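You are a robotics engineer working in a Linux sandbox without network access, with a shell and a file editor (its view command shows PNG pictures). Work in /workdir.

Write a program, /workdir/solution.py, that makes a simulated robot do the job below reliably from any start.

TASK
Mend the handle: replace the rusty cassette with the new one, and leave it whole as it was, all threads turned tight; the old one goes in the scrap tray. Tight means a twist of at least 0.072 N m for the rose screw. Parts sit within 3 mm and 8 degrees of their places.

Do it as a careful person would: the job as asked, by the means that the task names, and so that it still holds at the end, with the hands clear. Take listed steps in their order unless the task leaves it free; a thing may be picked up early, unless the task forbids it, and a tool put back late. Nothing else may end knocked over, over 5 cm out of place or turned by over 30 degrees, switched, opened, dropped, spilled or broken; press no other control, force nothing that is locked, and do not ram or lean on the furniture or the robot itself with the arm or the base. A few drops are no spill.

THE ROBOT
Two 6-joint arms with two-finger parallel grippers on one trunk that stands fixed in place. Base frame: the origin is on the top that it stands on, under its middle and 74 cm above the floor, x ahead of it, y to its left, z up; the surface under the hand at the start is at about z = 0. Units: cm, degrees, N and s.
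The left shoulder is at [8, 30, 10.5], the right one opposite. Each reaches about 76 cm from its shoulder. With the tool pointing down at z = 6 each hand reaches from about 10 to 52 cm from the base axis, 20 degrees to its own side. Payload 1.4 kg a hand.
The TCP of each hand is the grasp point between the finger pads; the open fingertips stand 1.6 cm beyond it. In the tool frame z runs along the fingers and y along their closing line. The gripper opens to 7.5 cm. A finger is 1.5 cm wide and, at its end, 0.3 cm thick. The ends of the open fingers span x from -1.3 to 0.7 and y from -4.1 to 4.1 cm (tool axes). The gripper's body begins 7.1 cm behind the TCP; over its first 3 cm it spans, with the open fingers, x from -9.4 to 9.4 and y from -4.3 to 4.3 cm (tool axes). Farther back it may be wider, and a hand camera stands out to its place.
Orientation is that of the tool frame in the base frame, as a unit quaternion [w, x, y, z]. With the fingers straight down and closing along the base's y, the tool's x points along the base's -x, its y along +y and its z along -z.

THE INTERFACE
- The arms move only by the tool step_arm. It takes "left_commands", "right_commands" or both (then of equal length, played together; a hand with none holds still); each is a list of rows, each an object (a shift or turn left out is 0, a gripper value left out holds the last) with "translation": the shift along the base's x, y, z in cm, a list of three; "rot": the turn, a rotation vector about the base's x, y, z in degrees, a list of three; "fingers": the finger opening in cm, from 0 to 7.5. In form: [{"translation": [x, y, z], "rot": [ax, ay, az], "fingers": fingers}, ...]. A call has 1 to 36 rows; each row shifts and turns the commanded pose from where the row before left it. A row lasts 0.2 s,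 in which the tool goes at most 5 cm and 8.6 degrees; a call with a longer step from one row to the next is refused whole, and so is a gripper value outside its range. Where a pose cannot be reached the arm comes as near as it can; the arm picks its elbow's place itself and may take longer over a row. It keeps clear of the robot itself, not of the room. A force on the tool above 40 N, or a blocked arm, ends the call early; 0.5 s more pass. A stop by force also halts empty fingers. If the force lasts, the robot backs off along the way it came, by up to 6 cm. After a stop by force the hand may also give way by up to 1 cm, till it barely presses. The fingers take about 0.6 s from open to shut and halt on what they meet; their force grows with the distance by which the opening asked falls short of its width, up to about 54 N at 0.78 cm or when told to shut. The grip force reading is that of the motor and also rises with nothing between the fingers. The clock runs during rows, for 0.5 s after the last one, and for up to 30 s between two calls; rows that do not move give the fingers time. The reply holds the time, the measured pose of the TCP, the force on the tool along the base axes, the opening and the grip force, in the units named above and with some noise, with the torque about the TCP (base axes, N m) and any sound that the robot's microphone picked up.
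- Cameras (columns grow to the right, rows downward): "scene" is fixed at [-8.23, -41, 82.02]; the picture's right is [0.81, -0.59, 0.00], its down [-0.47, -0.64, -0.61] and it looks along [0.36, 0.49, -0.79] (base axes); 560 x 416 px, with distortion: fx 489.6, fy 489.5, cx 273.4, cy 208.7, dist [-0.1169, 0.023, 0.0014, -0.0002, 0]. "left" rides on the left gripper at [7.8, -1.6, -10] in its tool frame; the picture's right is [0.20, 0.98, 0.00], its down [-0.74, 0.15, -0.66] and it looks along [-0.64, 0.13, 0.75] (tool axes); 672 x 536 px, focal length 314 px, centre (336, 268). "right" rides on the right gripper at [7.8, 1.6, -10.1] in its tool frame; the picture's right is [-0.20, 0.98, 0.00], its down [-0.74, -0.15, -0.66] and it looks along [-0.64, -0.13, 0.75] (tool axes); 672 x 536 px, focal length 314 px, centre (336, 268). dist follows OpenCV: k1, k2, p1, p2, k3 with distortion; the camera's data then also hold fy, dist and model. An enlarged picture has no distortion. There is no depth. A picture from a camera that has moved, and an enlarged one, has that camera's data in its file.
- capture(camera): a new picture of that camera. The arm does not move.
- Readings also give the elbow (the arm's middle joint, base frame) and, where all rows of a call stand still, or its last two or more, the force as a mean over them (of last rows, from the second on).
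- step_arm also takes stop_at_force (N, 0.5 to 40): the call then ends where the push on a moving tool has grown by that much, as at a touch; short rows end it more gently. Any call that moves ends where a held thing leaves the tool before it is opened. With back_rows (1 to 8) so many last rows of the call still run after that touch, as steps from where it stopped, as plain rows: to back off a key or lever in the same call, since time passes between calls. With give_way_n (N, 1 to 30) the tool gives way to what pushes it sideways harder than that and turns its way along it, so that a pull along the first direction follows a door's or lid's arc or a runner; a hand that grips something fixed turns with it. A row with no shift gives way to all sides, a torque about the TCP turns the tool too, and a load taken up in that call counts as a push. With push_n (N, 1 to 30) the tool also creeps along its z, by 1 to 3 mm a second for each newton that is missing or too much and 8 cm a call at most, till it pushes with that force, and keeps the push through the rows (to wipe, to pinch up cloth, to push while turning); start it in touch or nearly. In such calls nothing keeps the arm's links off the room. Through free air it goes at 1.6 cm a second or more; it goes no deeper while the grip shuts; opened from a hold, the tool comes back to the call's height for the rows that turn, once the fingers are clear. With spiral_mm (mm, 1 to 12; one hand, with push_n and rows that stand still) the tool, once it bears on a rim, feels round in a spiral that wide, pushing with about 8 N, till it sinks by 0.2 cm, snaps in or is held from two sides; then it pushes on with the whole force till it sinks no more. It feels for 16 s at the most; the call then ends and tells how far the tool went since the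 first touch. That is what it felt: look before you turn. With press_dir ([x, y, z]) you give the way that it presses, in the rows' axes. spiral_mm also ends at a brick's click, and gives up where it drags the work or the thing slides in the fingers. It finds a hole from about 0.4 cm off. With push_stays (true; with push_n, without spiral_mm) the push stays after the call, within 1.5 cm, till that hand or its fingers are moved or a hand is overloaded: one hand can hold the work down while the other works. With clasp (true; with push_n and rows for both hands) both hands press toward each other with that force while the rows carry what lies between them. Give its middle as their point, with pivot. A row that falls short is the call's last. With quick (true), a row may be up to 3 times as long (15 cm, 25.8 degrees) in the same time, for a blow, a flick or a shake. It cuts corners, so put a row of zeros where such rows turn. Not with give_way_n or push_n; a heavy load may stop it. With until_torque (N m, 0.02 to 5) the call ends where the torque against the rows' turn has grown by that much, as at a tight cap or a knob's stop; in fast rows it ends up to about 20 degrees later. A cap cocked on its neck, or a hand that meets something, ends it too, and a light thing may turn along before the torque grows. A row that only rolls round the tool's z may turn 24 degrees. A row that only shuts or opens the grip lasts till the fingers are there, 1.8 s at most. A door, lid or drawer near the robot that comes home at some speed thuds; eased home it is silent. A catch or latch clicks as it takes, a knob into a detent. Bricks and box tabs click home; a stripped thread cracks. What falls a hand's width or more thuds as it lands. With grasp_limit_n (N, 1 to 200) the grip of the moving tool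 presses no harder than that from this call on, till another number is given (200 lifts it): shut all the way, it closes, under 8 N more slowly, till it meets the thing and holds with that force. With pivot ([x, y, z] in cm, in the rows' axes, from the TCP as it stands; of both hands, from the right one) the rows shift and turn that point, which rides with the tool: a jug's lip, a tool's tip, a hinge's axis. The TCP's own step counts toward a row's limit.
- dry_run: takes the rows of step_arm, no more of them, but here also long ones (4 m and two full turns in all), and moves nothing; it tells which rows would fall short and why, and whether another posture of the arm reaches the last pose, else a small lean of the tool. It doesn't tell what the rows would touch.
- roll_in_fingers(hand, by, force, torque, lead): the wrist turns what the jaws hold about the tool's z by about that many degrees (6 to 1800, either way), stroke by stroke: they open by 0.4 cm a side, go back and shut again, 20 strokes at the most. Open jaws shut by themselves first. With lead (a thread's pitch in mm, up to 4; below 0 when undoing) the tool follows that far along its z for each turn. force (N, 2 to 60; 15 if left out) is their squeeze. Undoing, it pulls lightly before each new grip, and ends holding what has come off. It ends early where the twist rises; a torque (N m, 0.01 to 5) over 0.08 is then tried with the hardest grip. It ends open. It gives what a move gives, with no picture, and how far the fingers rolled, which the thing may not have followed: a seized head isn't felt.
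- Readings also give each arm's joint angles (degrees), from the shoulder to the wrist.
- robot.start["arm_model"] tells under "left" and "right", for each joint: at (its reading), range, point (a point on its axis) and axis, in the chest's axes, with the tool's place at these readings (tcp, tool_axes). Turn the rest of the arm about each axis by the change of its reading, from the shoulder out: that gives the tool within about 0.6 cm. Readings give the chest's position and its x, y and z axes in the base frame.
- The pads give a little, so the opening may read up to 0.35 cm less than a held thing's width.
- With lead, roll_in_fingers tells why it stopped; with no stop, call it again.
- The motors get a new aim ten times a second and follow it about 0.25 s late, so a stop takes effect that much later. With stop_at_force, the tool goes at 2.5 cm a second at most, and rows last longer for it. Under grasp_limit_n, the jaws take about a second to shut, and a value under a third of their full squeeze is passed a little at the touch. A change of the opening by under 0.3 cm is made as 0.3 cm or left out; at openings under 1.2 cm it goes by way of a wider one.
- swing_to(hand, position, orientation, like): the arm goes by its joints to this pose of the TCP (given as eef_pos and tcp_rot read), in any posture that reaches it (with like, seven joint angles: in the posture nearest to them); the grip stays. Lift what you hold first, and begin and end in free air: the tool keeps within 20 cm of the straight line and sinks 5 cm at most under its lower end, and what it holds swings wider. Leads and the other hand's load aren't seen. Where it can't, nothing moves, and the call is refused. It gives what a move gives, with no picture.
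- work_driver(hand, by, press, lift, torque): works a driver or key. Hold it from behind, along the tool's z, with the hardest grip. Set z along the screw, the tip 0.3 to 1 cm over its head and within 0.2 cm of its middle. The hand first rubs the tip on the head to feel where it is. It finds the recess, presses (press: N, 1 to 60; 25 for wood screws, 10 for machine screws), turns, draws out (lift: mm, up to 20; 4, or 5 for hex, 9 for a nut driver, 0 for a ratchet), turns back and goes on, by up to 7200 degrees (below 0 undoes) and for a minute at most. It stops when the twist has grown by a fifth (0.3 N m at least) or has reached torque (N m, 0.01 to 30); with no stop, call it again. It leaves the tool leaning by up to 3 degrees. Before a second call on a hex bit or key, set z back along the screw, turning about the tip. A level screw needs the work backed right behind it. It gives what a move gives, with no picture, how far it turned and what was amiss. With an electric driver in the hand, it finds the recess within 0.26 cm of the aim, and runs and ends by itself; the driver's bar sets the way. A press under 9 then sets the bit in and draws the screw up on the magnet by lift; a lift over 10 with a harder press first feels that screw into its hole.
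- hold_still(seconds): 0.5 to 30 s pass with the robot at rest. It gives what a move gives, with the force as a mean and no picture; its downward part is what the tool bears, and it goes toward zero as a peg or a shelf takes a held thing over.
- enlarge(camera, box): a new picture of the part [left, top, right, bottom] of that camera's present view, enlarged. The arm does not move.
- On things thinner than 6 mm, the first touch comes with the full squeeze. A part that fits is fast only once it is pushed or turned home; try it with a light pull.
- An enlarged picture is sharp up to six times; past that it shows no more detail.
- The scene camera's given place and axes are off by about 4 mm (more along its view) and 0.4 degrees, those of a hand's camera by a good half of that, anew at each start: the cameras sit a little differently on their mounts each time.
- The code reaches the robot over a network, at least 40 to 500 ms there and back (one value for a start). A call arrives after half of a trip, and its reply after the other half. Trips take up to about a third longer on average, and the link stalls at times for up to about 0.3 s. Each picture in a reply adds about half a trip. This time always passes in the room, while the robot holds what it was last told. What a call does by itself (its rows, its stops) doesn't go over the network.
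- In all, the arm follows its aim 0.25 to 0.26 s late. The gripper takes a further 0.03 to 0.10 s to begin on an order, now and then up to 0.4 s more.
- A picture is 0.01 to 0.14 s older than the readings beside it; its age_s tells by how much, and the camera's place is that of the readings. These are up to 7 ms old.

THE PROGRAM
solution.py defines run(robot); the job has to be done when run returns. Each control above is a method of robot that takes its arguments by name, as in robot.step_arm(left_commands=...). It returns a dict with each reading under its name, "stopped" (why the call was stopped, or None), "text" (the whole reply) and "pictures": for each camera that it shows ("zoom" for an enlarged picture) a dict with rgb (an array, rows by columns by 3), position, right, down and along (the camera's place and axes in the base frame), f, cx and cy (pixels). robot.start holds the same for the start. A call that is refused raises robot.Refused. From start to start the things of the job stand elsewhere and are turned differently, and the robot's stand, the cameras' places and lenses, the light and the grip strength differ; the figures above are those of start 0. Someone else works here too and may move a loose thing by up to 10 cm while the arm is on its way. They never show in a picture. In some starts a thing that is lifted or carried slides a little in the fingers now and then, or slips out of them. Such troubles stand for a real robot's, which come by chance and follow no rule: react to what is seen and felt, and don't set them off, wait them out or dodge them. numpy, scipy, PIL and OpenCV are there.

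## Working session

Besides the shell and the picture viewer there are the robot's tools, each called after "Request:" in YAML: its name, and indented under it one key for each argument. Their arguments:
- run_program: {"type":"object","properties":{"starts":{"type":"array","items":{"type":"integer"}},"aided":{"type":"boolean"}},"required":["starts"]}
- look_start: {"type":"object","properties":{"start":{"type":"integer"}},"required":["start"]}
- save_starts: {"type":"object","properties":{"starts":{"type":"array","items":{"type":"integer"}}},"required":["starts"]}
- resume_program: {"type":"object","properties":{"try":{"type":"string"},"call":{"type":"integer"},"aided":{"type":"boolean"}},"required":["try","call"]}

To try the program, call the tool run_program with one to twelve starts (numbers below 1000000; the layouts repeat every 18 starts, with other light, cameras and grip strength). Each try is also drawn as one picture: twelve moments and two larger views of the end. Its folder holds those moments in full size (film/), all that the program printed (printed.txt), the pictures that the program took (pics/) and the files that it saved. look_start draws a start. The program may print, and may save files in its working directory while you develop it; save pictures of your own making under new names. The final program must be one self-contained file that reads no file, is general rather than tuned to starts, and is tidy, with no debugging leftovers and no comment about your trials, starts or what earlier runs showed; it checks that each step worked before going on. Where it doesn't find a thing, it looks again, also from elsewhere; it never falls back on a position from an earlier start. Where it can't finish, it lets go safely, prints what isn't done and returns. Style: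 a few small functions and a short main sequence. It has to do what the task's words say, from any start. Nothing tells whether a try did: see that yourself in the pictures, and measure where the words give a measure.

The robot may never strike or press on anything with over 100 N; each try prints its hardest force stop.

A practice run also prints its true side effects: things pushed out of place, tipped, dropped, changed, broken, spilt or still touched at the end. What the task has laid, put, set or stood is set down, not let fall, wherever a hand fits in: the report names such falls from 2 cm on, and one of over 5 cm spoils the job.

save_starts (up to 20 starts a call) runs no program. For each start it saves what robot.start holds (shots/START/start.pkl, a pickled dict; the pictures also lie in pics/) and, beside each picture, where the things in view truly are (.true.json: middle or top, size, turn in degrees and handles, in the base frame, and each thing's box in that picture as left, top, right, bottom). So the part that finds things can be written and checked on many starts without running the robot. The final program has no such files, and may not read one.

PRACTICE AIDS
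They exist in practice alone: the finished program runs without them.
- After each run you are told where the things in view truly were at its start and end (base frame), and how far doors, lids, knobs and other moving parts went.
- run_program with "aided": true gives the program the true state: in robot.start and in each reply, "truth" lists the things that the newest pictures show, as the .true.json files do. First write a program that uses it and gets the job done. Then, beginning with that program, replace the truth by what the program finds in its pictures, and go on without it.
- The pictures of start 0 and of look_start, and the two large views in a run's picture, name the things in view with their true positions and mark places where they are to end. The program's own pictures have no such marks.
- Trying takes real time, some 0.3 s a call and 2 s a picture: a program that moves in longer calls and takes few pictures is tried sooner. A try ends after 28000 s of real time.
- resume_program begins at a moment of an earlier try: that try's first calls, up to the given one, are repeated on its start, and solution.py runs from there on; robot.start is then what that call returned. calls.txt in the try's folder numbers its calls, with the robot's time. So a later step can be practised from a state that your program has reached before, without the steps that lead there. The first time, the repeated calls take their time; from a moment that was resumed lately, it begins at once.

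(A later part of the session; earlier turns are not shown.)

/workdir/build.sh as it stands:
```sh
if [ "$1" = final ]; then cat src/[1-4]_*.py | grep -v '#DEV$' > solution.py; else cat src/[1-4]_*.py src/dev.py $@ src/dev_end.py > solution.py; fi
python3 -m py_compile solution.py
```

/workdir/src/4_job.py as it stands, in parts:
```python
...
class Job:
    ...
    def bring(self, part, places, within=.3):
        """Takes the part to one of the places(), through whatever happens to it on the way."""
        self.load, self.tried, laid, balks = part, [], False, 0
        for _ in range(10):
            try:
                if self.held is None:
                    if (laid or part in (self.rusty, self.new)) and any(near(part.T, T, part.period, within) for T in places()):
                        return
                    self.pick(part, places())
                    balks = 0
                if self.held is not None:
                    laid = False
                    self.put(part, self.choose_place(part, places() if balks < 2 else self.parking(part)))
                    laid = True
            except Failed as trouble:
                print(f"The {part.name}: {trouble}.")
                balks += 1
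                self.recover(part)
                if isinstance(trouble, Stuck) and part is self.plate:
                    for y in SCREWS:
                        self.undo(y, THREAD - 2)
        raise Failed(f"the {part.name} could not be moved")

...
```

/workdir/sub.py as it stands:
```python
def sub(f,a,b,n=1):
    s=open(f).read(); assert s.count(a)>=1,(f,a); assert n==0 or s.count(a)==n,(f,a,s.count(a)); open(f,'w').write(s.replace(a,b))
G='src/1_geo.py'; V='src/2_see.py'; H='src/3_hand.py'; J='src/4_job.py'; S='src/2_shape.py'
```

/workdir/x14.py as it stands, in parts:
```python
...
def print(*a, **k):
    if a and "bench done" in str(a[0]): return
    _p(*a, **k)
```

```bash
cd /workdir; sh build.sh final; python3 -m pyflakes solution.py 2>&1 | head; wc solution.py; cat src/2_see.py
```

```text
python3.13: No module named pyflakes
 1450  8474 67083 solution.py
# ---------------------------------------------------------------- pictures

class View:
    """A picture with its camera's pose T; log holds the colours' logarithms."""

    def __init__(self, picture):
        u, _, vt = np.linalg.svd(np.transpose([picture["right"], picture["down"], picture["along"]]))
        self.T = pose(picture["position"], u @ vt)
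        self.f, self.centre = picture["f"], np.array([picture["cx"], picture["cy"]]) - .5
        rgb = np.ascontiguousarray(picture["rgb"])
        if picture.get("dist") is not None:
            K = np.array([[self.f, 0, self.centre[0]], [0, picture["fy"], self.centre[1]], [0, 0, 1]])
            rgb = cv2.undistort(rgb, K, np.array(picture["dist"], float))
        self.size = np.array(rgb.shape[1::-1])
        self.log = np.log(rgb.astype(np.float32) + 8)

    def project(self, points, camera=None):
        c = apply(inv(self.T if camera is None else camera), points)
        return self.centre + self.f * c[..., :2] / np.maximum(c[..., 2:], .5)

    def rays(self, pixels):
        xy = (np.asarray(pixels, float) - self.centre) / self.f
        return np.concatenate([xy, np.ones_like(xy[..., :1])], -1)

    def hit(self, pixels, z, camera=None):
        """Where the pixels' rays meet the plane at height z."""
        T = self.T if camera is None else camera
        rays = self.rays(pixels) @ T[:3, :3].T
        return T[:3, 3] + rays * (z - T[2, 3]) / rays[..., 2:]

    def shows(self, pixels, margin=3):
        return np.all((pixels > margin) & (pixels < self.size - 1 - margin), axis=-1)

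    def scale(self, point):
        """Pixels a cm at the point."""
        return self.f / max(apply(inv(self.T), point)[2], 1)

    def blurred(self, sigma):
        return cv2.GaussianBlur(self.log, (0, 0), sigma)


def sample(image, pixels):
    return np.concatenate([cv2.remap(image, rows, None, cv2.INTER_LINEAR, borderMode=cv2.BORDER_REPLICATE)
                           for rows in np.array_split(pixels.astype(np.float32), len(pixels) // 30000 + 1)])


def placed(points, places):
    """The points at each of the places (x, y, z, yaw)."""
    turned = (points[:, 0] + 1j * points[:, 1]) * np.exp(1j * np.radians(places[:, 3:]))
    return np.stack([turned.real, turned.imag, 0 * turned.real + points[:, 2]], -1) + places[:, None, :3]


def mean_at(view, image, points, places, unseen):
    """For each place, the image's mean over the points."""
    pixels = view.project(placed(points, places))
    return np.where(view.shows(pixels), sample(image, pixels), unseen).mean(1)


def match_door(view, places):
    """The place that best shows a white slab with a dark brown handle on it and none round it."""
    image = view.blurred(1)
    pale, light = image[..., 2] - image[..., 0], image[..., 1]
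    bright = light > np.percentile(light, 60) - .7
    wood, white = np.percentile(pale[bright], [20, 97])
    slab = np.clip((pale - wood) / (white - wood) * 3 - 1, 0, 1).astype(np.float32) * bright
    brown = (~bright & (pale < (wood + white) / 2)).astype(np.float32)
    table = (1 - slab) * np.where(bright, 1, .5).astype(np.float32)
    points = grid(np.arange(-8, 8.1, 2), np.linspace(-7, 16, 12), [DOOR_TOP])
    within = outside(points, -7, 7, -6, 15) == 0
    handle = np.r_[grid([-1.5, 0, 1.5], [-1.5, 0, 1.5], [6.1]), grid([0], np.arange(11), [9.8])]
    score = (mean_at(view, slab, points[within], places, .4) + mean_at(view, table, points[~within], places, .5)
             + .7 * mean_at(view, brown, handle, places, .2))
    return flat(*places[score.argmax()])


def door_edges(view, reach):
    """The edges of the door's top, each as (number, two rays through it, its doubt in pixels)."""
    image = view.blurred(.8)
    pixels = view.project(grid(np.linspace(-5, 5, 15), np.linspace(-4, 13, 21), [DOOR_TOP]))
    pixels = pixels[view.shows(pixels)]
    if len(pixels) < 10:
        return []
    colours = sample(image, pixels[None])[0]
    white = np.median(colours[colours[:, 2] >= np.percentile(colours[:, 2], 90) - .2], axis=0)
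    edges = []
    for k in range(4):
        a, b = DOOR[k], DOOR[(k + 1) % 4]
        points = np.linspace(a, b, 100)[2:-2]
        points = points[view.shows(view.project(points), -reach / 2)]
        pixels = view.project(points)
        if len(points) < 12 or norm(pixels[-1] - pixels[0]) < 30:
            continue
        normal = unit(pixels[-1] - pixels[0])[::-1] * [1, -1]
        normal *= np.sign(normal @ (view.project(points[0] + np.cross(b - a, [0, 0, .01])) - pixels[0]))
        face = np.mean((view.project(points - [0, 0, DOOR_TOP]) - pixels) @ normal)
        found = white_edge(view, image, white, pixels[0], pixels[-1], normal, reach, face > 4)
        if found is not None:
            edges.append((k, unit(view.rays(found)), .3 if face < 0 else 3 if face < 5 else .6))
    return edges


def white_edge(view, image, white, start, end, normal, reach, innermost):
    """Two pixels on the straight line near start-end at which the white ends, or None."""
    count = int(norm(end - start) / 3)
    base, offsets, each = np.linspace(start, end, count), np.arange(-reach - 6, reach + 7), np.arange(count)
    pixels = base[:, None] + offsets[:, None] * normal
    profile = sample(image, pixels)
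    drop = -np.gradient(profile[..., 1:].mean(-1), axis=1)
    inner, outer = np.roll(profile, 3, 1), np.roll(profile, -4, 1)
    votes = (np.clip(drop / .03, 0, 1) * view.shows(pixels) * (outer[..., 0] > inner[..., 0] - .8)
             * (abs(inner[..., 2] - inner[..., 0] - white[2] + white[0]) < .13) * (inner[..., 2] > white[2] - .6))
    ends = grid(*[np.arange(2 * reach + 1) + 6] * 2)
    lines = np.rint(np.linspace(ends[:, 0], ends[:, 1], count).T).astype(int)
    score = (votes * (1 + drop))[each, lines].sum(1)
    best, rivals = score.argmax(), score * np.all(ends < ends[score.argmax()] - 3, axis=1)
    if innermost and rivals.max() > score[best] / 2:
        best = rivals.argmax()
    near = lines[best][:, None] + np.arange(-2, 3)
    peak = near[each, drop[each[:, None], near].argmax(1)]
    before, at, after = (drop[each, peak + i] for i in (-1, 0, 1))
    offset = offsets[peak] + (before - after) / 2 / np.minimum(before - 2 * at + after, -1e-6)
    good = (votes[each, peak] > .4) & (at >= before) & (at >= after)
    for tolerance in (1.5, 1, .7, .7):
        if good.sum() < max(10, count / 6):
            return None
        line = np.polyfit(each[good], offset[good], 1)
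        good &= abs(np.polyval(line, each) - offset) < tolerance
    along = each[good].mean() + each[good].std() * np.array([-1, 1])
    return start + np.outer(along / (count - 1), end - start) + np.outer(np.polyval(line, along), normal)


def edge_misfit(camera, edges):
    return np.concatenate([rays @ camera[:3, :3].T @ unit(np.cross(DOOR[k] - camera[:3, 3], DOOR[(k + 1) % 4] - DOOR[k]))
                           * 314 / doubt for k, rays, doubt in edges])


def fingertip(view):
    """The pixel of the near corner of the dark finger in an enlarged picture, or None."""
    red = view.blurred(1.5)[..., 0]
    finger, ground = np.percentile(red[len(red) * 4 // 5:], 8), np.percentile(red, 60)
    labels, _ = ndimage.label(red < .35 * finger + .65 * ground)
    if ground - finger < .5 or not labels[-1].any():
        return None
    rows, columns = np.nonzero(labels == np.bincount(labels[-1][labels[-1] > 0]).argmax())
    points = view.hit(np.c_[columns, rows], TIP, view.mount)
    front = points[:, 0].max()
    if not .3 < np.ptp(points[points[:, 0] > front - .4, 1]) < .85:
        return None
    return view.project([front, points[points[:, 0] > front - .06, 1].mean(), TIP], view.mount)
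```

```bash
cd /workdir && cat src/2_shape.py
```

```text
# ---------------------------------------------------------------- shapes

def ring(radius, z, y=0, count=48):
    a = np.arange(count) * 2 * np.pi / count
    return np.c_[radius * np.cos(a), y + radius * np.sin(a), z + 0 * a]


def drum(*profile):
    return np.concatenate([ring(radius, z) for radius, z in profile])


def square(side, z):
    return apply(flat(0, 0, z, 45), ring(side / 2 ** .5, 0, count=4))


def bar(half, bottom, top, length, bevel):
    return np.r_[grid([-half, half], [0, length - bevel], [bottom + bevel, top - bevel]),
                 grid([bevel - half, half - bevel], [0, length - bevel], [bottom, top]),
                 grid([bevel - half, half - bevel], [length], [bottom + bevel, top - bevel])]


def along(loops, step=.1):
    """Points at even steps along closed lines, and the line's direction at each."""
    points, directions = [], []
    for loop in loops:
        sides = np.roll(loop, -1, 0) - loop
        ends = np.cumsum(norm(sides, axis=1))
        at = np.arange(step / 2, ends[-1], step)
        side = np.searchsorted(ends, at)
        directions.append(unit(sides[side]))
        points.append(loop[side] + sides[side] - (ends[side] - at)[:, None] * directions[-1])
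    return np.concatenate(points), np.concatenate(directions)


def outline(view, T, bodies):
    """The outline of convex bodies at T as the view shows it, in their own frame."""
    pixels = [view.project(apply(T, body)).astype(np.float32) for body in bodies]
    hulls = [cv2.convexHull(each, returnPoints=False).ravel() for each in pixels]
    parts = []
    for body, hull in zip(bodies, hulls):
        points, directions = along([body[hull]])
        free = [all(cv2.pointPolygonTest(each[other], tuple(pixel), True) < 1 for each, other in zip(pixels, hulls))
                for pixel in view.project(apply(T, points))]
        parts.append((points[free], directions[free]))
    return tuple(map(np.concatenate, zip(*parts)))


def slopes(view, sigma):
    """The colours' gradients as complex numbers, in units of the picture's grain."""
    down_, right = np.gradient(view.blurred(sigma), axis=(0, 1))
    slope = right + 1j * down_
    return slope / (3 * np.median(norm(slope[::4, ::4], axis=-1)) + .003)


def sample_complex(image, pixels):
    return sample(image.real, pixels) + 1j * sample(image.imag, pixels)


def normals(view, points, directions):
    return unit(view.project(points + .01 * directions) - view.project(points)) @ [1j, -1]


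def on_edges(view, T, lines, places, blur):
    """For each of the places in the frame T, how well the lines run along edges there, up to 1."""
    slope = slopes(view, 1.5)
    field = ndimage.gaussian_filter((slope ** 2).sum(-1) / (norm(slope, axis=-1) ** 2 + 1), blur)
    points, ahead = (apply(T, placed(each, places)) for each in (lines[0], lines[0] + lines[1]))
    pixels = view.project(points)
    score = (sample_complex(field, pixels) / normals(view, points, ahead - points) ** 2).real
    return (score * view.shows(pixels)).mean(1)


def peaks(places, score, apart, least):
    """Up to three of the places that score best and lie apart, as poses."""
    for _ in range(3):
        if score.max() > least:
            best = places[score.argmax()]
            peaks.score = score.max()  #DEV
            yield flat(*best)
            score = np.where(norm(places[:, :2] - best[:2], axis=1) < apart, -1, score)


def matches(view, T, lines, places, blur, least=-1):
    """The poses near T at which the lines run best along edges."""
    score = on_edges(view, T, lines, places, blur * view.scale(T[:3, 3]))
    return (T @ place for place in peaks(places, score, .25, least))


def nearest_edges(view, slope, points, directions, reach):
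    """For each point of a line: whether an edge runs near it, its pixel, and the way to its brighter side."""
    normal, offsets = normals(view, points, directions), np.arange(-reach - 1, reach + 2)
    across = np.c_[normal.real, normal.imag]
    pixels = view.project(points)[:, None] + offsets[:, None] * across[:, None]
    turned = sample_complex(slope, pixels) / normal[:, None, None]
    strength, sideways = norm(turned.real, axis=-1), norm(turned.imag, axis=-1)
    crests = ((strength >= np.roll(strength, 1, 1)) & (strength >= np.roll(strength, -1, 1)) & (strength > .7)
              & (sideways < .5 * strength) & (abs(offsets) <= reach) & view.shows(pixels))
    each, peak = np.arange(len(points)), np.argmax(crests * np.log1p(strength) / (1 + (offsets / reach) ** 2), 1)
    before, at, after = (strength[each, peak + i] for i in (-1, 0, 1))
    shift = np.clip((before - after) / 2 / np.minimum(before - 2 * at + after, -1e-6), -1, 1)
    brighter = np.sign(turned.real[each, peak].sum(-1))
    return crests[each, peak], pixels[each, peak] + shift[:, None] * across, brighter[:, None] * across


def fit_edges(view, T, lines_at, doubt, blur):
    """Fits a pose near T, and how far light bleeds over edges. Gives it and the share of the lines seen."""
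    slope, x, doubt = slopes(view, 1.2), np.zeros(7), np.r_[doubt, 1]
    for reach in (8, 5, 3, 2):
        now = T @ nudge(x)
        points, directions = lines_at(now)
        seen, edge, across = nearest_edges(view, slope, apply(now, points), directions @ now[:3, :3].T, reach)

        def misfit(x):
            return ((view.project(apply(T @ nudge(x), points)) - edge) * across).sum(1)[seen] - x[6]

        for _ in range(2):
            weight = 1 / (1 + (3 * misfit(x) / reach) ** 2)
            x = least_squares(lambda x: np.r_[weight * misfit(x) / blur, x / doubt], x, method="lm", ftol=1e-3).x
    fit_edges.x = x  #DEV
    shown = view.shows(view.project(apply(now, points))).mean()
    return T @ nudge(x), np.sum(abs(misfit(x)) < 1.5) / len(points) / max(shown, .7)


@dataclass(eq=False)
class Part:
    """A thing whose frame T lies at the middle of its underside, and has no yaw when it is mounted."""
    name: str
    colours: tuple          # the least and most logarithms of red and blue over green, and of green over the picture's
    radius: float
    height: float
    seat: float = 0         # the height of its underside when mounted
    tip: float = 0          # the fingertips' height over its underside when it is held
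    box: tuple = (0, 0, 0, 0)   # seen from above, it reaches its radius beyond this rectangle
    bodies: tuple = ()      # convex clouds of points
    marks: tuple = ()       # closed lines on its top
    period: int = 180       # it is the same after this turn
    turns: tuple = (0,)     # the yaws at which it is sought
    yaws: tuple = tuple(range(-180, 180, 15))   # from where it can be gripped
    snaps: bool = False     # it is a push fit
    blur: float = 2.5       # the doubt of its edges in pixels
    T: np.ndarray = None

    def mounted(self):
        return [flat(0, 0, self.seat, yaw) for yaw in range(0, 360, self.period)]

    def solid(self):
        return (self.T, *self.box, self.radius, self.T[2, 3] + max(self.height, 1.7))

    def band(self, low, high, step):
        """Points at its top's height that lie between low and high beyond its outline."""
        x0, x1, y0, y1 = np.add(self.box, np.array([-1, 1, -1, 1]) * (self.radius + high))
        points = grid(*(np.linspace(a, b, int((b - a) / step) + 2) for a, b in ((x0, x1), (y0, y1))), [self.height])
        beyond = outside(points, *self.box) - self.radius
        return points[(beyond >= low) & (beyond <= high + .01)]

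    def lines(self, view, T, marks=None):
        lines = [outline(view, T, self.bodies)] + [along([mark]) for mark in self.marks[:marks]]
        return tuple(map(np.concatenate, zip(*lines)))

    def fits(self, view, T, reach, turn, count):
        """So many poses, at most reach and turn from T, that fit its edges, each with the share that it explains."""
        if self.marks and on_spindle(T) and T[2, 3] < SPINDLE_TOP - .8:
            turn = 0    # the spindle holds its yaw, and hides the hole that tells it
        shifts = np.linspace(-reach, reach, 2 * int(reach / .12) + 1)
        doubt = np.array([reach / 2, reach / 2, .2, 3, 3, 6 if turn else .01])
        lines = [each[::3] for each in self.lines(view, T, marks=1 if turn > 15 else None)]
        places = grid(shifts, shifts, [0], range(-12, 13, 2) if any(self.box) else [0])
        for T in islice(matches(view, T, lines, places, .08), count):
            if self.marks:  # the first is round, and the others tell its yaw
                T, share = fit_edges(view, T, lambda T: self.lines(view, T, marks=1), doubt * [1, 1, 1, 1, 1, .01], self.blur)
            if self.marks[1:]:
                T = next(matches(view, T, along(self.marks[1:]), grid([0], [0], [0], range(-turn, turn + 1, 2)), .03))
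            if len(self.marks) != 1:
                T, share = fit_edges(view, T, lambda T: self.lines(view, T), doubt, self.blur)
            yield T, share

    def measure(self, view, guesses, reach, turn):
        """Its pose by its edges, near one of the guesses, or None."""
        best, most = None, 0
        for i, guess in enumerate(guesses):
            for T, share in self.fits(view, guess, reach, turn, 1 if i else 3):
                score = share - .12 * min(norm((T - guess)[:3, 3]) / reach, 1.5)
                if share > .47 and score > most + self.blur / 50:
                    best, most = T, score
                    self.share = share  #DEV
                    if share > .85:
                        return best
        return best

    def alike(self, view):
        """How like the part's colour each pixel is, up to 1."""
        image = view.blurred(.8)
        colours = np.dstack([image[..., [0, 2]] - image[..., 1:2], image[..., 1] - np.percentile(image[..., 1], 60)])
        return np.exp(-norm((colours - np.clip(colours, *self.colours)) / [.1, .1, .2], axis=-1) ** 2).astype(np.float32)

    def likeness(self, view, T):
        return mean_at(view, self.alike(view), self.band(-9, -.3, .8), np.array([[*T[:3, 3], yaw_of(T)]]), .3)[0]

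    def likely(self, view, places):
        """The places at which the picture looks like the part, the best first."""
        alike, step = self.alike(view), 1.6 if self.box[0] else .8
        places = places[view.shows(view.project(places[:, :3])) & (unit(view.T[:3, 3] - places[:, :3])[:, 2] > .55)]
        within = mean_at(view, alike, self.band(-9, -.3, step), places, .3) if len(places) else np.zeros(0)
        places, within = places[within > .4], within[within > .4]
        if not len(places):
            return []
        score = within - mean_at(view, alike, self.band(.8, 1.9, step), places, .1)
        if not any(self.box):
            score += on_edges(view, np.eye(4), along([ring(self.radius, self.height)], .4), places, 2)
        return list(peaks(places, score, 2, .35))


class Tray(Part):
    def mounted(self):
        return []

    def measure(self, view, guesses, reach, turn):
        """The pose nearest to the guess that takes in the ground under its colour, some of which may be hidden, or None."""
        ground = grid(*[np.arange(-12, 12, .2)] * 2, [0], [0]) + [*guesses[0][:2, 3], 0, 0]
        covered = mean_at(view, self.alike(view), grid([0], [0], [0, self.height]), ground, 0) > .75
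        covered = ndimage.binary_opening(covered.reshape(120, 120), iterations=2).ravel()
        if covered.sum() < 900:
            return None
        points = apply(inv(guesses[0]), ground[covered, :3][::7])
        places = grid(*[np.arange(-3, 3.1, .2)] * 2, [0], range(-10, 11, 2))
        within = (outside(placed(points, places), -5.9, 5.9, -4.9, 4.9) == 0).mean(1)
        best = np.argmax(within - norm(places * [.01, .01, 0, .002], axis=1))
        self.share = within[best], covered.sum()  #DEV
        return guesses[0] @ inv(flat(*places[best])) if within[best] > .93 else None


def screw_head(view, T):
    """Where in the frame T the top of a screw's head is; not a number if none is seen near its origin."""
    found = T
    for reach, step in ((.45, .025), (.04, .008)):
        places = grid(*[np.arange(-reach, reach, step)] * 2, [0], [0])
        found = next(matches(view, found, along([ring(.29, 0), ring(.36, 0)], .06), places, .015, .4), None)
        if found is None:
            return np.full(3, np.nan)
    return (inv(T) @ found)[:3, 3]


def screw_heads(view, T, top):
    """How far each screw's head seems to be from its place in the frame T, with its top at that height."""
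    return [screw_head(view, T @ pose([0, y, top])) for y in SCREWS]


def handle_parts():
    brown = (.25, -1.5, -3), (.65, -.5, -1.05)
    cassette = dict(radius=2.44, height=1, seat=3.5, tip=.15, bodies=(drum((2.44, 0), (2.44, 1)),),
                    marks=(ring(2.44, 1), square(.86, 1), *(ring(.3, 1, y) for y in SCREWS)))
    return [
        Part("lever", brown, 1, 4, 6.1, 2, (0, 0, 0, 10), period=360, turns=range(0, 360, 10), yaws=(-90, 90), snaps=True, blur=14,
             bodies=(drum((1.2, 0), (1.2, .3)), drum((1, 0), (1, 3.88), (.85, 4.03)), bar(.85, 2.85, 3.82, 11, .2))),
        Part("cover", brown, 2.84, 2.6, 3.5, .9, period=360, yaws=tuple(range(18, 360, 36)), snaps=True,
             bodies=(drum((2.83, 0), (2.85, 2.25), (2.7, 2.6)),), marks=(ring(.68, 2.6),)),
        Part("plate", ((-.1, -.2, -.8), (.15, .1, -.15)), 2.5, .8, 4.5, .3,
             yaws=(*range(-45, 46, 15), *range(135, 226, 15)),
             bodies=(drum((2.5, 0), (2.5, .8)),), marks=(ring(2.5, .8), square(.86, .8))),
        Part("rusty cassette", ((.5, -1.2, -1.5), (1, -.5, -.2)), **cassette),
        Part("new cassette", ((-2, .15, -1.5), (-.25, 1, .5)), **cassette),
        Tray("tray", ((.9, -1.3, -3), (2.5, .3, 1)), .7, 2.2, box=(-5.3, 5.3, -4.3, 4.3), turns=range(0, 180, 10),
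             bodies=(grid([-9, 9], [-8, 8], [0, 2.2]),))]


def on_spindle(T):
    return norm(T[:2, 3]) < .6


def resting(part, origin, yaw=0):
    """The places (x, y, z, yaw) on the table and the door at which a part may lie."""
    step = .8 if any(part.box) else .35
    places = grid(np.arange(4, 58, step), np.arange(-54, 46, step), [0], np.add(part.turns, yaw)) - np.r_[origin, 0]
    places[outside(places, -7, 7, -6, 15) == 0, 2] = DOOR_TOP
    return places
```

Request:
run_program:
  starts: [298,299,300,301,302,303,304,305,306,307,308,309]

```text
start 298: the program ran to its end; ended at 1054 s after 555 calls; force stops 0; side effects: none; picture: runs/111_start298/film.png
truly, at the start (base frame, cm): new cassette middle [16.9, -7.6, 0.5], turned 165.0 degrees; rose cover middle [33.0, -12.5, 4.8], turned -90.0 degrees; door lever middle [33.0, -7.6, 8.1], turned -90.0 degrees; handle scrap top [43.0, 19.4, 0.4], turned -69.0 degrees; scrap tray middle [43.0, 19.4, 1.1], turned -69.0 degrees; cross screwdriver middle [26.5, 20.7, 1.5], turned -103.0 degrees; door handle leaflet middle [64.8, -12.9, 13.3], turned -83.0 degrees
truly, at the end (base frame, cm): rose cover middle [33.0, -12.5, 4.8], turned -90.0 degrees; door lever middle [33.0, -7.6, 8.1], turned -90.0 degrees; rusty cassette middle [42.2, 19.6, 0.9], turned -60.0 degrees; handle scrap top [43.0, 19.4, 0.4], turned -69.0 degrees; cross screwdriver middle [26.5, 20.7, 1.5], turned -103.0 degrees; scrap tray middle [43.0, 19.4, 1.1], turned -69.0 degrees
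The cover: it is not where it was.

start 299: the program ran to its end; ended at 1116 s after 526 calls; force stops 0; side effects: none; picture: runs/111_start299/film.png
truly, at the start (base frame, cm): new cassette middle [18.8, -15.7, 0.5], turned 123.0 degrees; rose cover middle [28.0, -2.5, 4.8], turned -90.0 degrees; door lever middle [28.0, 2.4, 8.1], turned -90.0 degrees; handle scrap top [36.3, 30.4, 0.4], turned -90.0 degrees; scrap tray middle [36.3, 30.4, 1.1], turned -90.0 degrees; cross screwdriver middle [20.8, 21.8, 1.5], turned -56.0 degrees; door handle leaflet middle [60.0, -3.4, 13.3], turned -94.0 degrees
truly, at the end (base frame, cm): new cassette middle [28.0, -2.5, 4.0], turned 90.0 degrees; rose plate middle [28.0, -2.5, 4.9], turned -91.0 degrees; rose screw middle [28.0, -0.7, 4.3], turned -172.0 degrees; rose screw middle [28.0, -4.3, 4.3], turned -164.0 degrees; rose cover middle [28.0, -2.5, 4.8], turned -90.0 degrees; door lever middle [28.1, 2.4, 8.1], turned -91.0 degrees; rusty cassette middle [35.2, 30.4, 0.9], turned -90.0 degrees; handle scrap top [36.3, 30.4, 0.4], turned -90.0 degrees; scrap tray middle [36.3, 30.4, 1.1], turned -90.0 degrees; cross screwdriver middle [20.8, 21.8, 1.5], turned -56.0 degrees
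A screw: the fingers do not come down round the screw.
The plate: something is in the way down.

start 300: the program ran to its end; ended at 1148 s after 526 calls; force stops 0; side effects: none; picture: runs/111_start300/film.png
truly, at the start (base frame, cm): new cassette middle [32.7, -25.4, 0.5], turned -123.0 degrees; rose cover middle [23.0, -22.5, 4.8], turned -90.0 degrees; door lever middle [23.0, -17.6, 8.1], turned -90.0 degrees; handle scrap top [33.5, 0.7, 0.4], turned -90.0 degrees; door handle leaflet middle [57.0, -5.0, 13.3], turned -84.0 degrees; scrap tray middle [33.5, 0.7, 1.1], turned -90.0 degrees; cross screwdriver middle [15.1, 4.8, 1.5], turned -84.0 degrees
truly, at the end (base frame, cm): new cassette middle [23.0, -22.5, 4.0], turned -90.0 degrees; rose cover middle [23.0, -22.5, 4.8], turned -90.0 degrees; door lever middle [23.0, -17.6, 8.1], turned -90.0 degrees; rusty cassette middle [33.0, -0.1, 0.9], turned -60.0 degrees; cross screwdriver middle [15.1, 4.8, 1.5], turned -84.0 degrees
The new cassette: it is not where it was.
The lever: the right hand was stopped on its way.

start 301: the program ran to its end; ended at 1205 s after 565 calls; force stops 0; side effects: none; picture: runs/111_start301/film.png
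truly, at the start (base frame, cm): new cassette middle [19.1, -21.5, 0.5], turned -31.0 degrees; rose cover middle [33.0, -17.5, 4.8], turned -90.0 degrees; door lever middle [33.0, -12.6, 8.1], turned -90.0 degrees; handle scrap top [41.1, 14.9, 0.4], turned -70.0 degrees; scrap tray middle [41.1, 14.9, 1.1], turned -70.0 degrees; cross screwdriver middle [25.4, 8.9, 1.5], turned -102.0 degrees; door handle leaflet middle [64.3, -5.1, 13.3], turned -91.0 degrees
truly, at the end (base frame, cm): new cassette middle [33.0, -17.5, 4.0], turned -90.0 degrees; rose cover middle [33.0, -17.5, 4.8], turned -90.0 degrees; door lever middle [33.0, -12.6, 8.1], turned -90.0 degrees; scrap tray middle [41.1, 14.9, 1.1], turned -70.0 degrees; cross screwdriver middle [25.4, 8.9, 1.5], turned -102.0 degrees

start 302: the program ran to its end; ended at 1241 s after 592 calls; force stops 0; side effects: none; picture: runs/111_start302/film.png
truly, at the start (base frame, cm): new cassette middle [28.7, -20.9, 0.5], turned 159.0 degrees; rose cover middle [33.0, -7.5, 4.8], turned -90.0 degrees; door lever middle [33.0, -2.6, 8.1], turned -90.0 degrees; handle scrap top [45.5, 25.9, 0.4], turned -67.0 degrees; scrap tray middle [45.5, 25.9, 1.1], turned -67.0 degrees; cross screwdriver middle [31.9, 19.5, 1.5], turned -93.0 degrees; door handle leaflet middle [67.8, 1.9, 13.3], turned -96.0 degrees
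truly, at the end (base frame, cm): new cassette middle [33.0, -7.5, 4.0], turned 90.0 degrees; rose plate middle [33.0, -7.5, 4.9], turned -88.0 degrees; rose screw middle [33.0, -5.7, 4.3], turned 85.0 degrees; rose screw middle [33.0, -9.3, 4.3], turned 101.0 degrees; rose cover middle [33.0, -7.5, 4.8], turned -90.0 degrees; door lever middle [33.0, -2.6, 8.1], turned -90.0 degrees; rusty cassette middle [44.8, 26.1, 0.9], turned 60.0 degrees; handle scrap top [45.5, 25.9, 0.4], turned -67.0 degrees; cross screwdriver middle [31.9, 19.5, 1.5], turned -93.0 degrees; scrap tray middle [45.5, 25.9, 1.1], turned -67.0 degrees
The new cassette: the right hand was stopped on its way.

start 303: the program ran to its end; ended at 988 s after 524 calls; force stops 0; side effects: none; picture: runs/111_start303/film.png
truly, at the start (base frame, cm): new cassette middle [33.9, -24.7, 0.5], turned -72.0 degrees; rose cover middle [28.0, -2.5, 4.8], turned -90.0 degrees; door lever middle [28.0, 2.4, 8.1], turned -90.0 degrees; handle scrap top [41.0, 29.5, 0.4], turned -63.0 degrees; scrap tray middle [41.0, 29.5, 1.1], turned -63.0 degrees; cross screwdriver middle [21.2, 32.2, 1.5], turned -122.0 degrees; door handle leaflet middle [57.2, -4.7, 13.3], turned -95.0 degrees
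truly, at the end (base frame, cm): new cassette middle [28.0, -2.5, 4.0], turned -90.0 degrees; rose plate middle [28.0, -2.5, 4.9], turned -90.0 degrees; rose screw middle [28.0, -0.7, 4.3], turned 59.0 degrees; rose cover middle [28.0, -2.5, 4.8], turned -90.0 degrees; door lever middle [28.0, 2.4, 8.1], turned -90.0 degrees; rusty cassette middle [40.0, 29.6, 0.9], turned -30.0 degrees; cross screwdriver middle [21.2, 32.2, 1.5], turned -122.0 degrees; scrap tray middle [41.0, 29.5, 1.1], turned -63.0 degrees
The new cassette: no hand can take it where it has to go.

start 304: the program ran to its end; ended at 1510 s after 805 calls; force stops 0; side effects: none; picture: runs/111_start304/film.png
truly, at the start (base frame, cm): new cassette middle [38.4, -22.4, 0.5], turned 113.0 degrees; rose cover middle [33.0, 2.5, 4.8], turned -90.0 degrees; door lever middle [33.0, 7.4, 8.1], turned -90.0 degrees; handle scrap top [49.2, 31.5, 0.4], turned -104.0 degrees; scrap tray middle [49.2, 31.5, 1.1], turned -104.0 degrees; cross screwdriver middle [20.4, 26.7, 1.5], turned -63.0 degrees; door handle leaflet middle [60.8, -1.0, 13.3], turned -98.0 degrees
truly, at the end (base frame, cm): rose cover middle [33.0, 2.5, 4.8], turned -85.0 degrees; door lever middle [33.1, 7.4, 8.1], turned -91.0 degrees; rusty cassette middle [48.1, 31.5, 0.9], turned 0.0 degrees; handle scrap top [49.0, 31.6, 0.4], turned -104.0 degrees; cross screwdriver middle [20.4, 26.7, 1.5], turned -63.0 degrees; scrap tray middle [49.0, 31.6, 1.1], turned -104.0 degrees
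The plate: a screw has missed its thread.
The cover: it is not where it was.

start 305: the program ran to its end; ended at 1355 s after 639 calls; force stops 0; side effects: none; picture: runs/111_start305/film.png
truly, at the start (base frame, cm): new cassette middle [27.1, -38.9, 0.5], turned 119.0 degrees; rose cover middle [33.0, -17.5, 4.8], turned -90.0 degrees; door lever middle [33.0, -12.6, 8.1], turned -90.0 degrees; handle scrap top [50.7, 11.6, 0.4], turned -58.0 degrees; door handle leaflet middle [61.9, -22.7, 13.3], turned -106.0 degrees; scrap tray middle [50.7, 11.6, 1.1], turned -58.0 degrees; cross screwdriver middle [22.3, 1.5, 1.5], turned -106.0 degrees
truly, at the end (base frame, cm): rose cover middle [33.0, -17.5, 4.8], turned -90.0 degrees; door lever middle [33.0, -12.6, 8.1], turned -90.0 degrees; rusty cassette middle [49.7, 12.0, 0.9], turned -60.0 degrees; handle scrap top [50.7, 11.6, 0.4], turned -58.0 degrees; door handle leaflet middle [61.9, -22.7, 13.3], turned -106.0 degrees
The plate: it has slipped out of the fingers.
The plate: its screws do not hang right.

start 306: the program ran to its end; ended at 1211 s after 567 calls; force stops 0; side effects: none; picture: runs/111_start306/film.png
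truly, at the start (base frame, cm): rose cover middle [23.0, -12.5, 4.8], turned -90.0 degrees; door lever middle [23.0, -7.6, 8.1], turned -90.0 degrees; handle scrap top [33.6, 15.8, 0.4], turned -76.0 degrees; scrap tray middle [33.6, 15.8, 1.1], turned -76.0 degrees; door handle leaflet middle [54.1, 4.1, 13.3], turned -96.0 degrees; cross screwdriver middle [12.7, 7.0, 1.5], turned -109.0 degrees
truly, at the end (base frame, cm): rose cover middle [23.0, -12.5, 4.8], turned -90.0 degrees; door lever middle [23.1, -7.6, 8.1], turned -91.0 degrees; rusty cassette middle [32.6, 16.5, 0.9], turned -60.0 degrees; handle scrap top [33.6, 15.8, 0.4], turned -76.0 degrees; scrap tray middle [33.6, 15.8, 1.1], turned -76.0 degrees; cross screwdriver middle [12.7, 7.0, 1.5], turned -109.0 degrees

start 307: the program ran to its end; ended at 1338 s after 668 calls; force stops 0; side effects: none; picture: runs/111_start307/film.png
truly, at the start (base frame, cm): new cassette middle [22.5, -20.5, 0.5], turned 69.0 degrees; rose cover middle [28.0, -2.5, 4.8], turned -90.0 degrees; door lever middle [28.0, 2.4, 8.1], turned -90.0 degrees; handle scrap top [38.5, 27.8, 0.4], turned -76.0 degrees; scrap tray middle [38.5, 27.8, 1.1], turned -76.0 degrees; cross screwdriver middle [19.6, 22.6, 1.5], turned -113.0 degrees; door handle leaflet middle [57.5, -4.6, 13.3], turned -97.0 degrees
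truly, at the end (base frame, cm): new cassette middle [28.0, -2.5, 4.0], turned 90.0 degrees; rose plate middle [28.0, -2.5, 4.9], turned -91.0 degrees; rose screw middle [28.0, -0.7, 4.2], turned -174.0 degrees; rose screw middle [28.0, -4.3, 4.2], turned 153.0 degrees; rose cover middle [28.0, -2.5, 4.8], turned -90.0 degrees; door lever middle [28.1, 2.4, 8.1], turned -91.0 degrees; rusty cassette middle [37.1, 27.9, 0.9], turned 0.0 degrees; handle scrap top [38.5, 27.8, 0.4], turned -76.0 degrees; cross screwdriver middle [19.6, 22.6, 1.5], turned -113.0 degrees; scrap tray middle [38.5, 27.8, 1.1], turned -76.0 degrees
The plate: its screws do not hang right.
The plate: a screw has missed its thread.

start 308: the program ran to its end; ended at 1070 s after 583 calls; force stops 0; side effects: none; picture: runs/111_start308/film.png
truly, at the start (base frame, cm): new cassette middle [36.4, -33.1, 0.5], turned 167.0 degrees; rose cover middle [33.0, -22.5, 4.8], turned -90.0 degrees; door lever middle [33.0, -17.6, 8.1], turned -90.0 degrees; cross screwdriver middle [32.1, 7.4, 1.5], turned -118.0 degrees; door handle leaflet middle [67.3, -19.7, 13.3], turned -91.0 degrees; scrap tray middle [49.9, 2.8, 1.1], turned -82.0 degrees
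truly, at the end (base frame, cm): new cassette middle [33.0, -22.5, 4.0], turned -90.0 degrees; rose cover middle [33.0, -22.5, 4.8], turned -90.0 degrees; door lever middle [33.0, -17.6, 8.1], turned -90.0 degrees; cross screwdriver middle [32.1, 7.4, 1.5], turned -118.0 degrees
The lever: something is in the way down.
The lever: something is in the way down.

start 309: the program ran to its end; ended at 992 s after 539 calls; force stops 0; side effects: none; picture: runs/111_start309/film.png
truly, at the start (base frame, cm): new cassette middle [31.5, -44.4, 0.5], turned -88.0 degrees; rose cover middle [23.0, -17.5, 4.8], turned -90.0 degrees; door lever middle [23.0, -12.6, 8.1], turned -90.0 degrees; handle scrap top [31.2, 17.5, 0.4], turned -98.0 degrees; scrap tray middle [31.2, 17.5, 1.1], turned -98.0 degrees; door handle leaflet middle [53.7, -8.4, 13.3], turned -101.0 degrees; cross screwdriver middle [11.0, 10.6, 1.5], turned -94.0 degrees
truly, at the end (base frame, cm): rose cover middle [23.0, -17.5, 4.8], turned -89.0 degrees; door lever middle [23.0, -12.6, 8.1], turned -90.0 degrees; rusty cassette middle [30.4, 18.0, 0.9], turned -30.0 degrees; handle scrap top [31.2, 17.5, 0.4], turned -98.0 degrees; scrap tray middle [31.2, 17.5, 1.1], turned -98.0 degrees; cross screwdriver middle [11.0, 10.6, 1.5], turned -94.0 degrees
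The plate: it has slipped out of the fingers.
```

View /workdir/runs/111_start308/film.png

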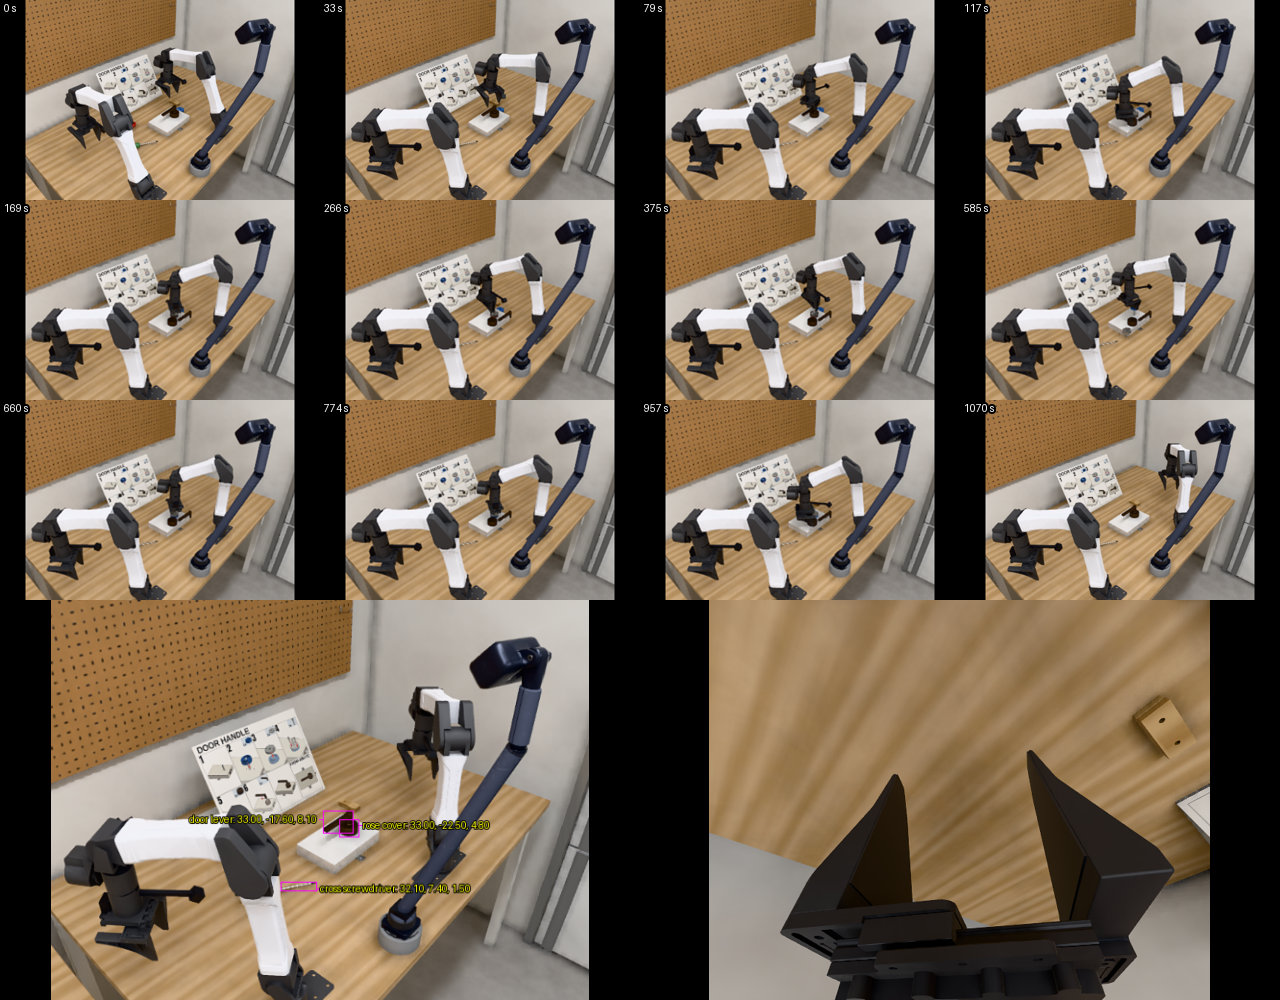

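```bash
cd /workdir; cp solution.py final_v1.py; ls runs/111_start301 runs/111_start301/film; cat runs/111_start301/printed.txt | head
```

```text
runs/111_start301:
calls.txt
film
film.png
pics
printed.txt
solution.py

runs/111_start301/film:
00_0s.png
01_46s.png
02_81s.png
03_136s.png
04_193s.png
05_305s.png
06_425s.png
07_619s.png
08_702s.png
09_869s.png
10_1017s.png
11_1205s.png
```

```bash
cd /workdir && cat > t47.py <<'EOF'
"""last pictures of a run that show the red tray"""
import sys, glob, cv2, numpy as np
tiles = []
for run in sys.argv[1:]:
    best = []
    for f in sorted(glob.glob(f"runs/{run}/pics/*zoom*.png") + glob.glob(f"runs/{run}/pics/*zoom*.jpg")):
        im = cv2.imread(f).astype(float) + 8
        if ((im[..., 2] / im[..., 1]) > 2.5).mean() > .25: best.append(f)
    print(run, len(glob.glob(f"runs/{run}/pics/*")), best[-1:])
    if best:
        t = cv2.resize(cv2.imread(best[-1]), (336, 268)); cv2.putText(t, run, (5, 20), 0, .6, (255, 255, 255), 2); tiles.append(t)
while len(tiles) % 4 and len(tiles) > 4: tiles.append(0 * tiles[0])
cv2.imwrite("tmp/tray.png", np.vstack([np.hstack(tiles[i:i + 4]) for i in range(0, len(tiles), 4)]))
EOF
python3 t47.py 111_start301 111_start308; ls runs/111_start301/pics | tail -3
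```

```text
111_start301 208 ['runs/111_start301/pics/336_zoom.png']
111_start308 254 ['runs/111_start308/pics/341_zoom.png']
612_zoom.png
621_zoom.json
621_zoom.png
```

View /workdir/tmp/tray.png

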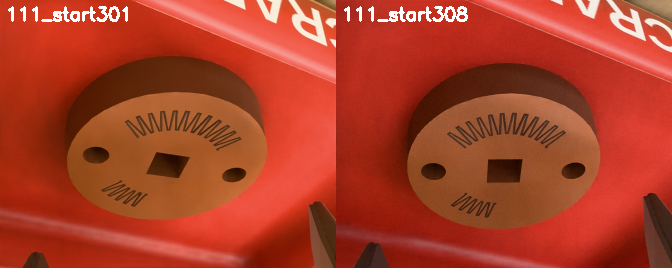

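```bash
cd /workdir && cat > e.py <<'EOF'
from sub import *
sub(J, '''(laid or part in (self.rusty, self.new))''', '''(laid or part is self.new)''')
EOF
python3 e.py; sh build.sh
```

```text
(no output)
```

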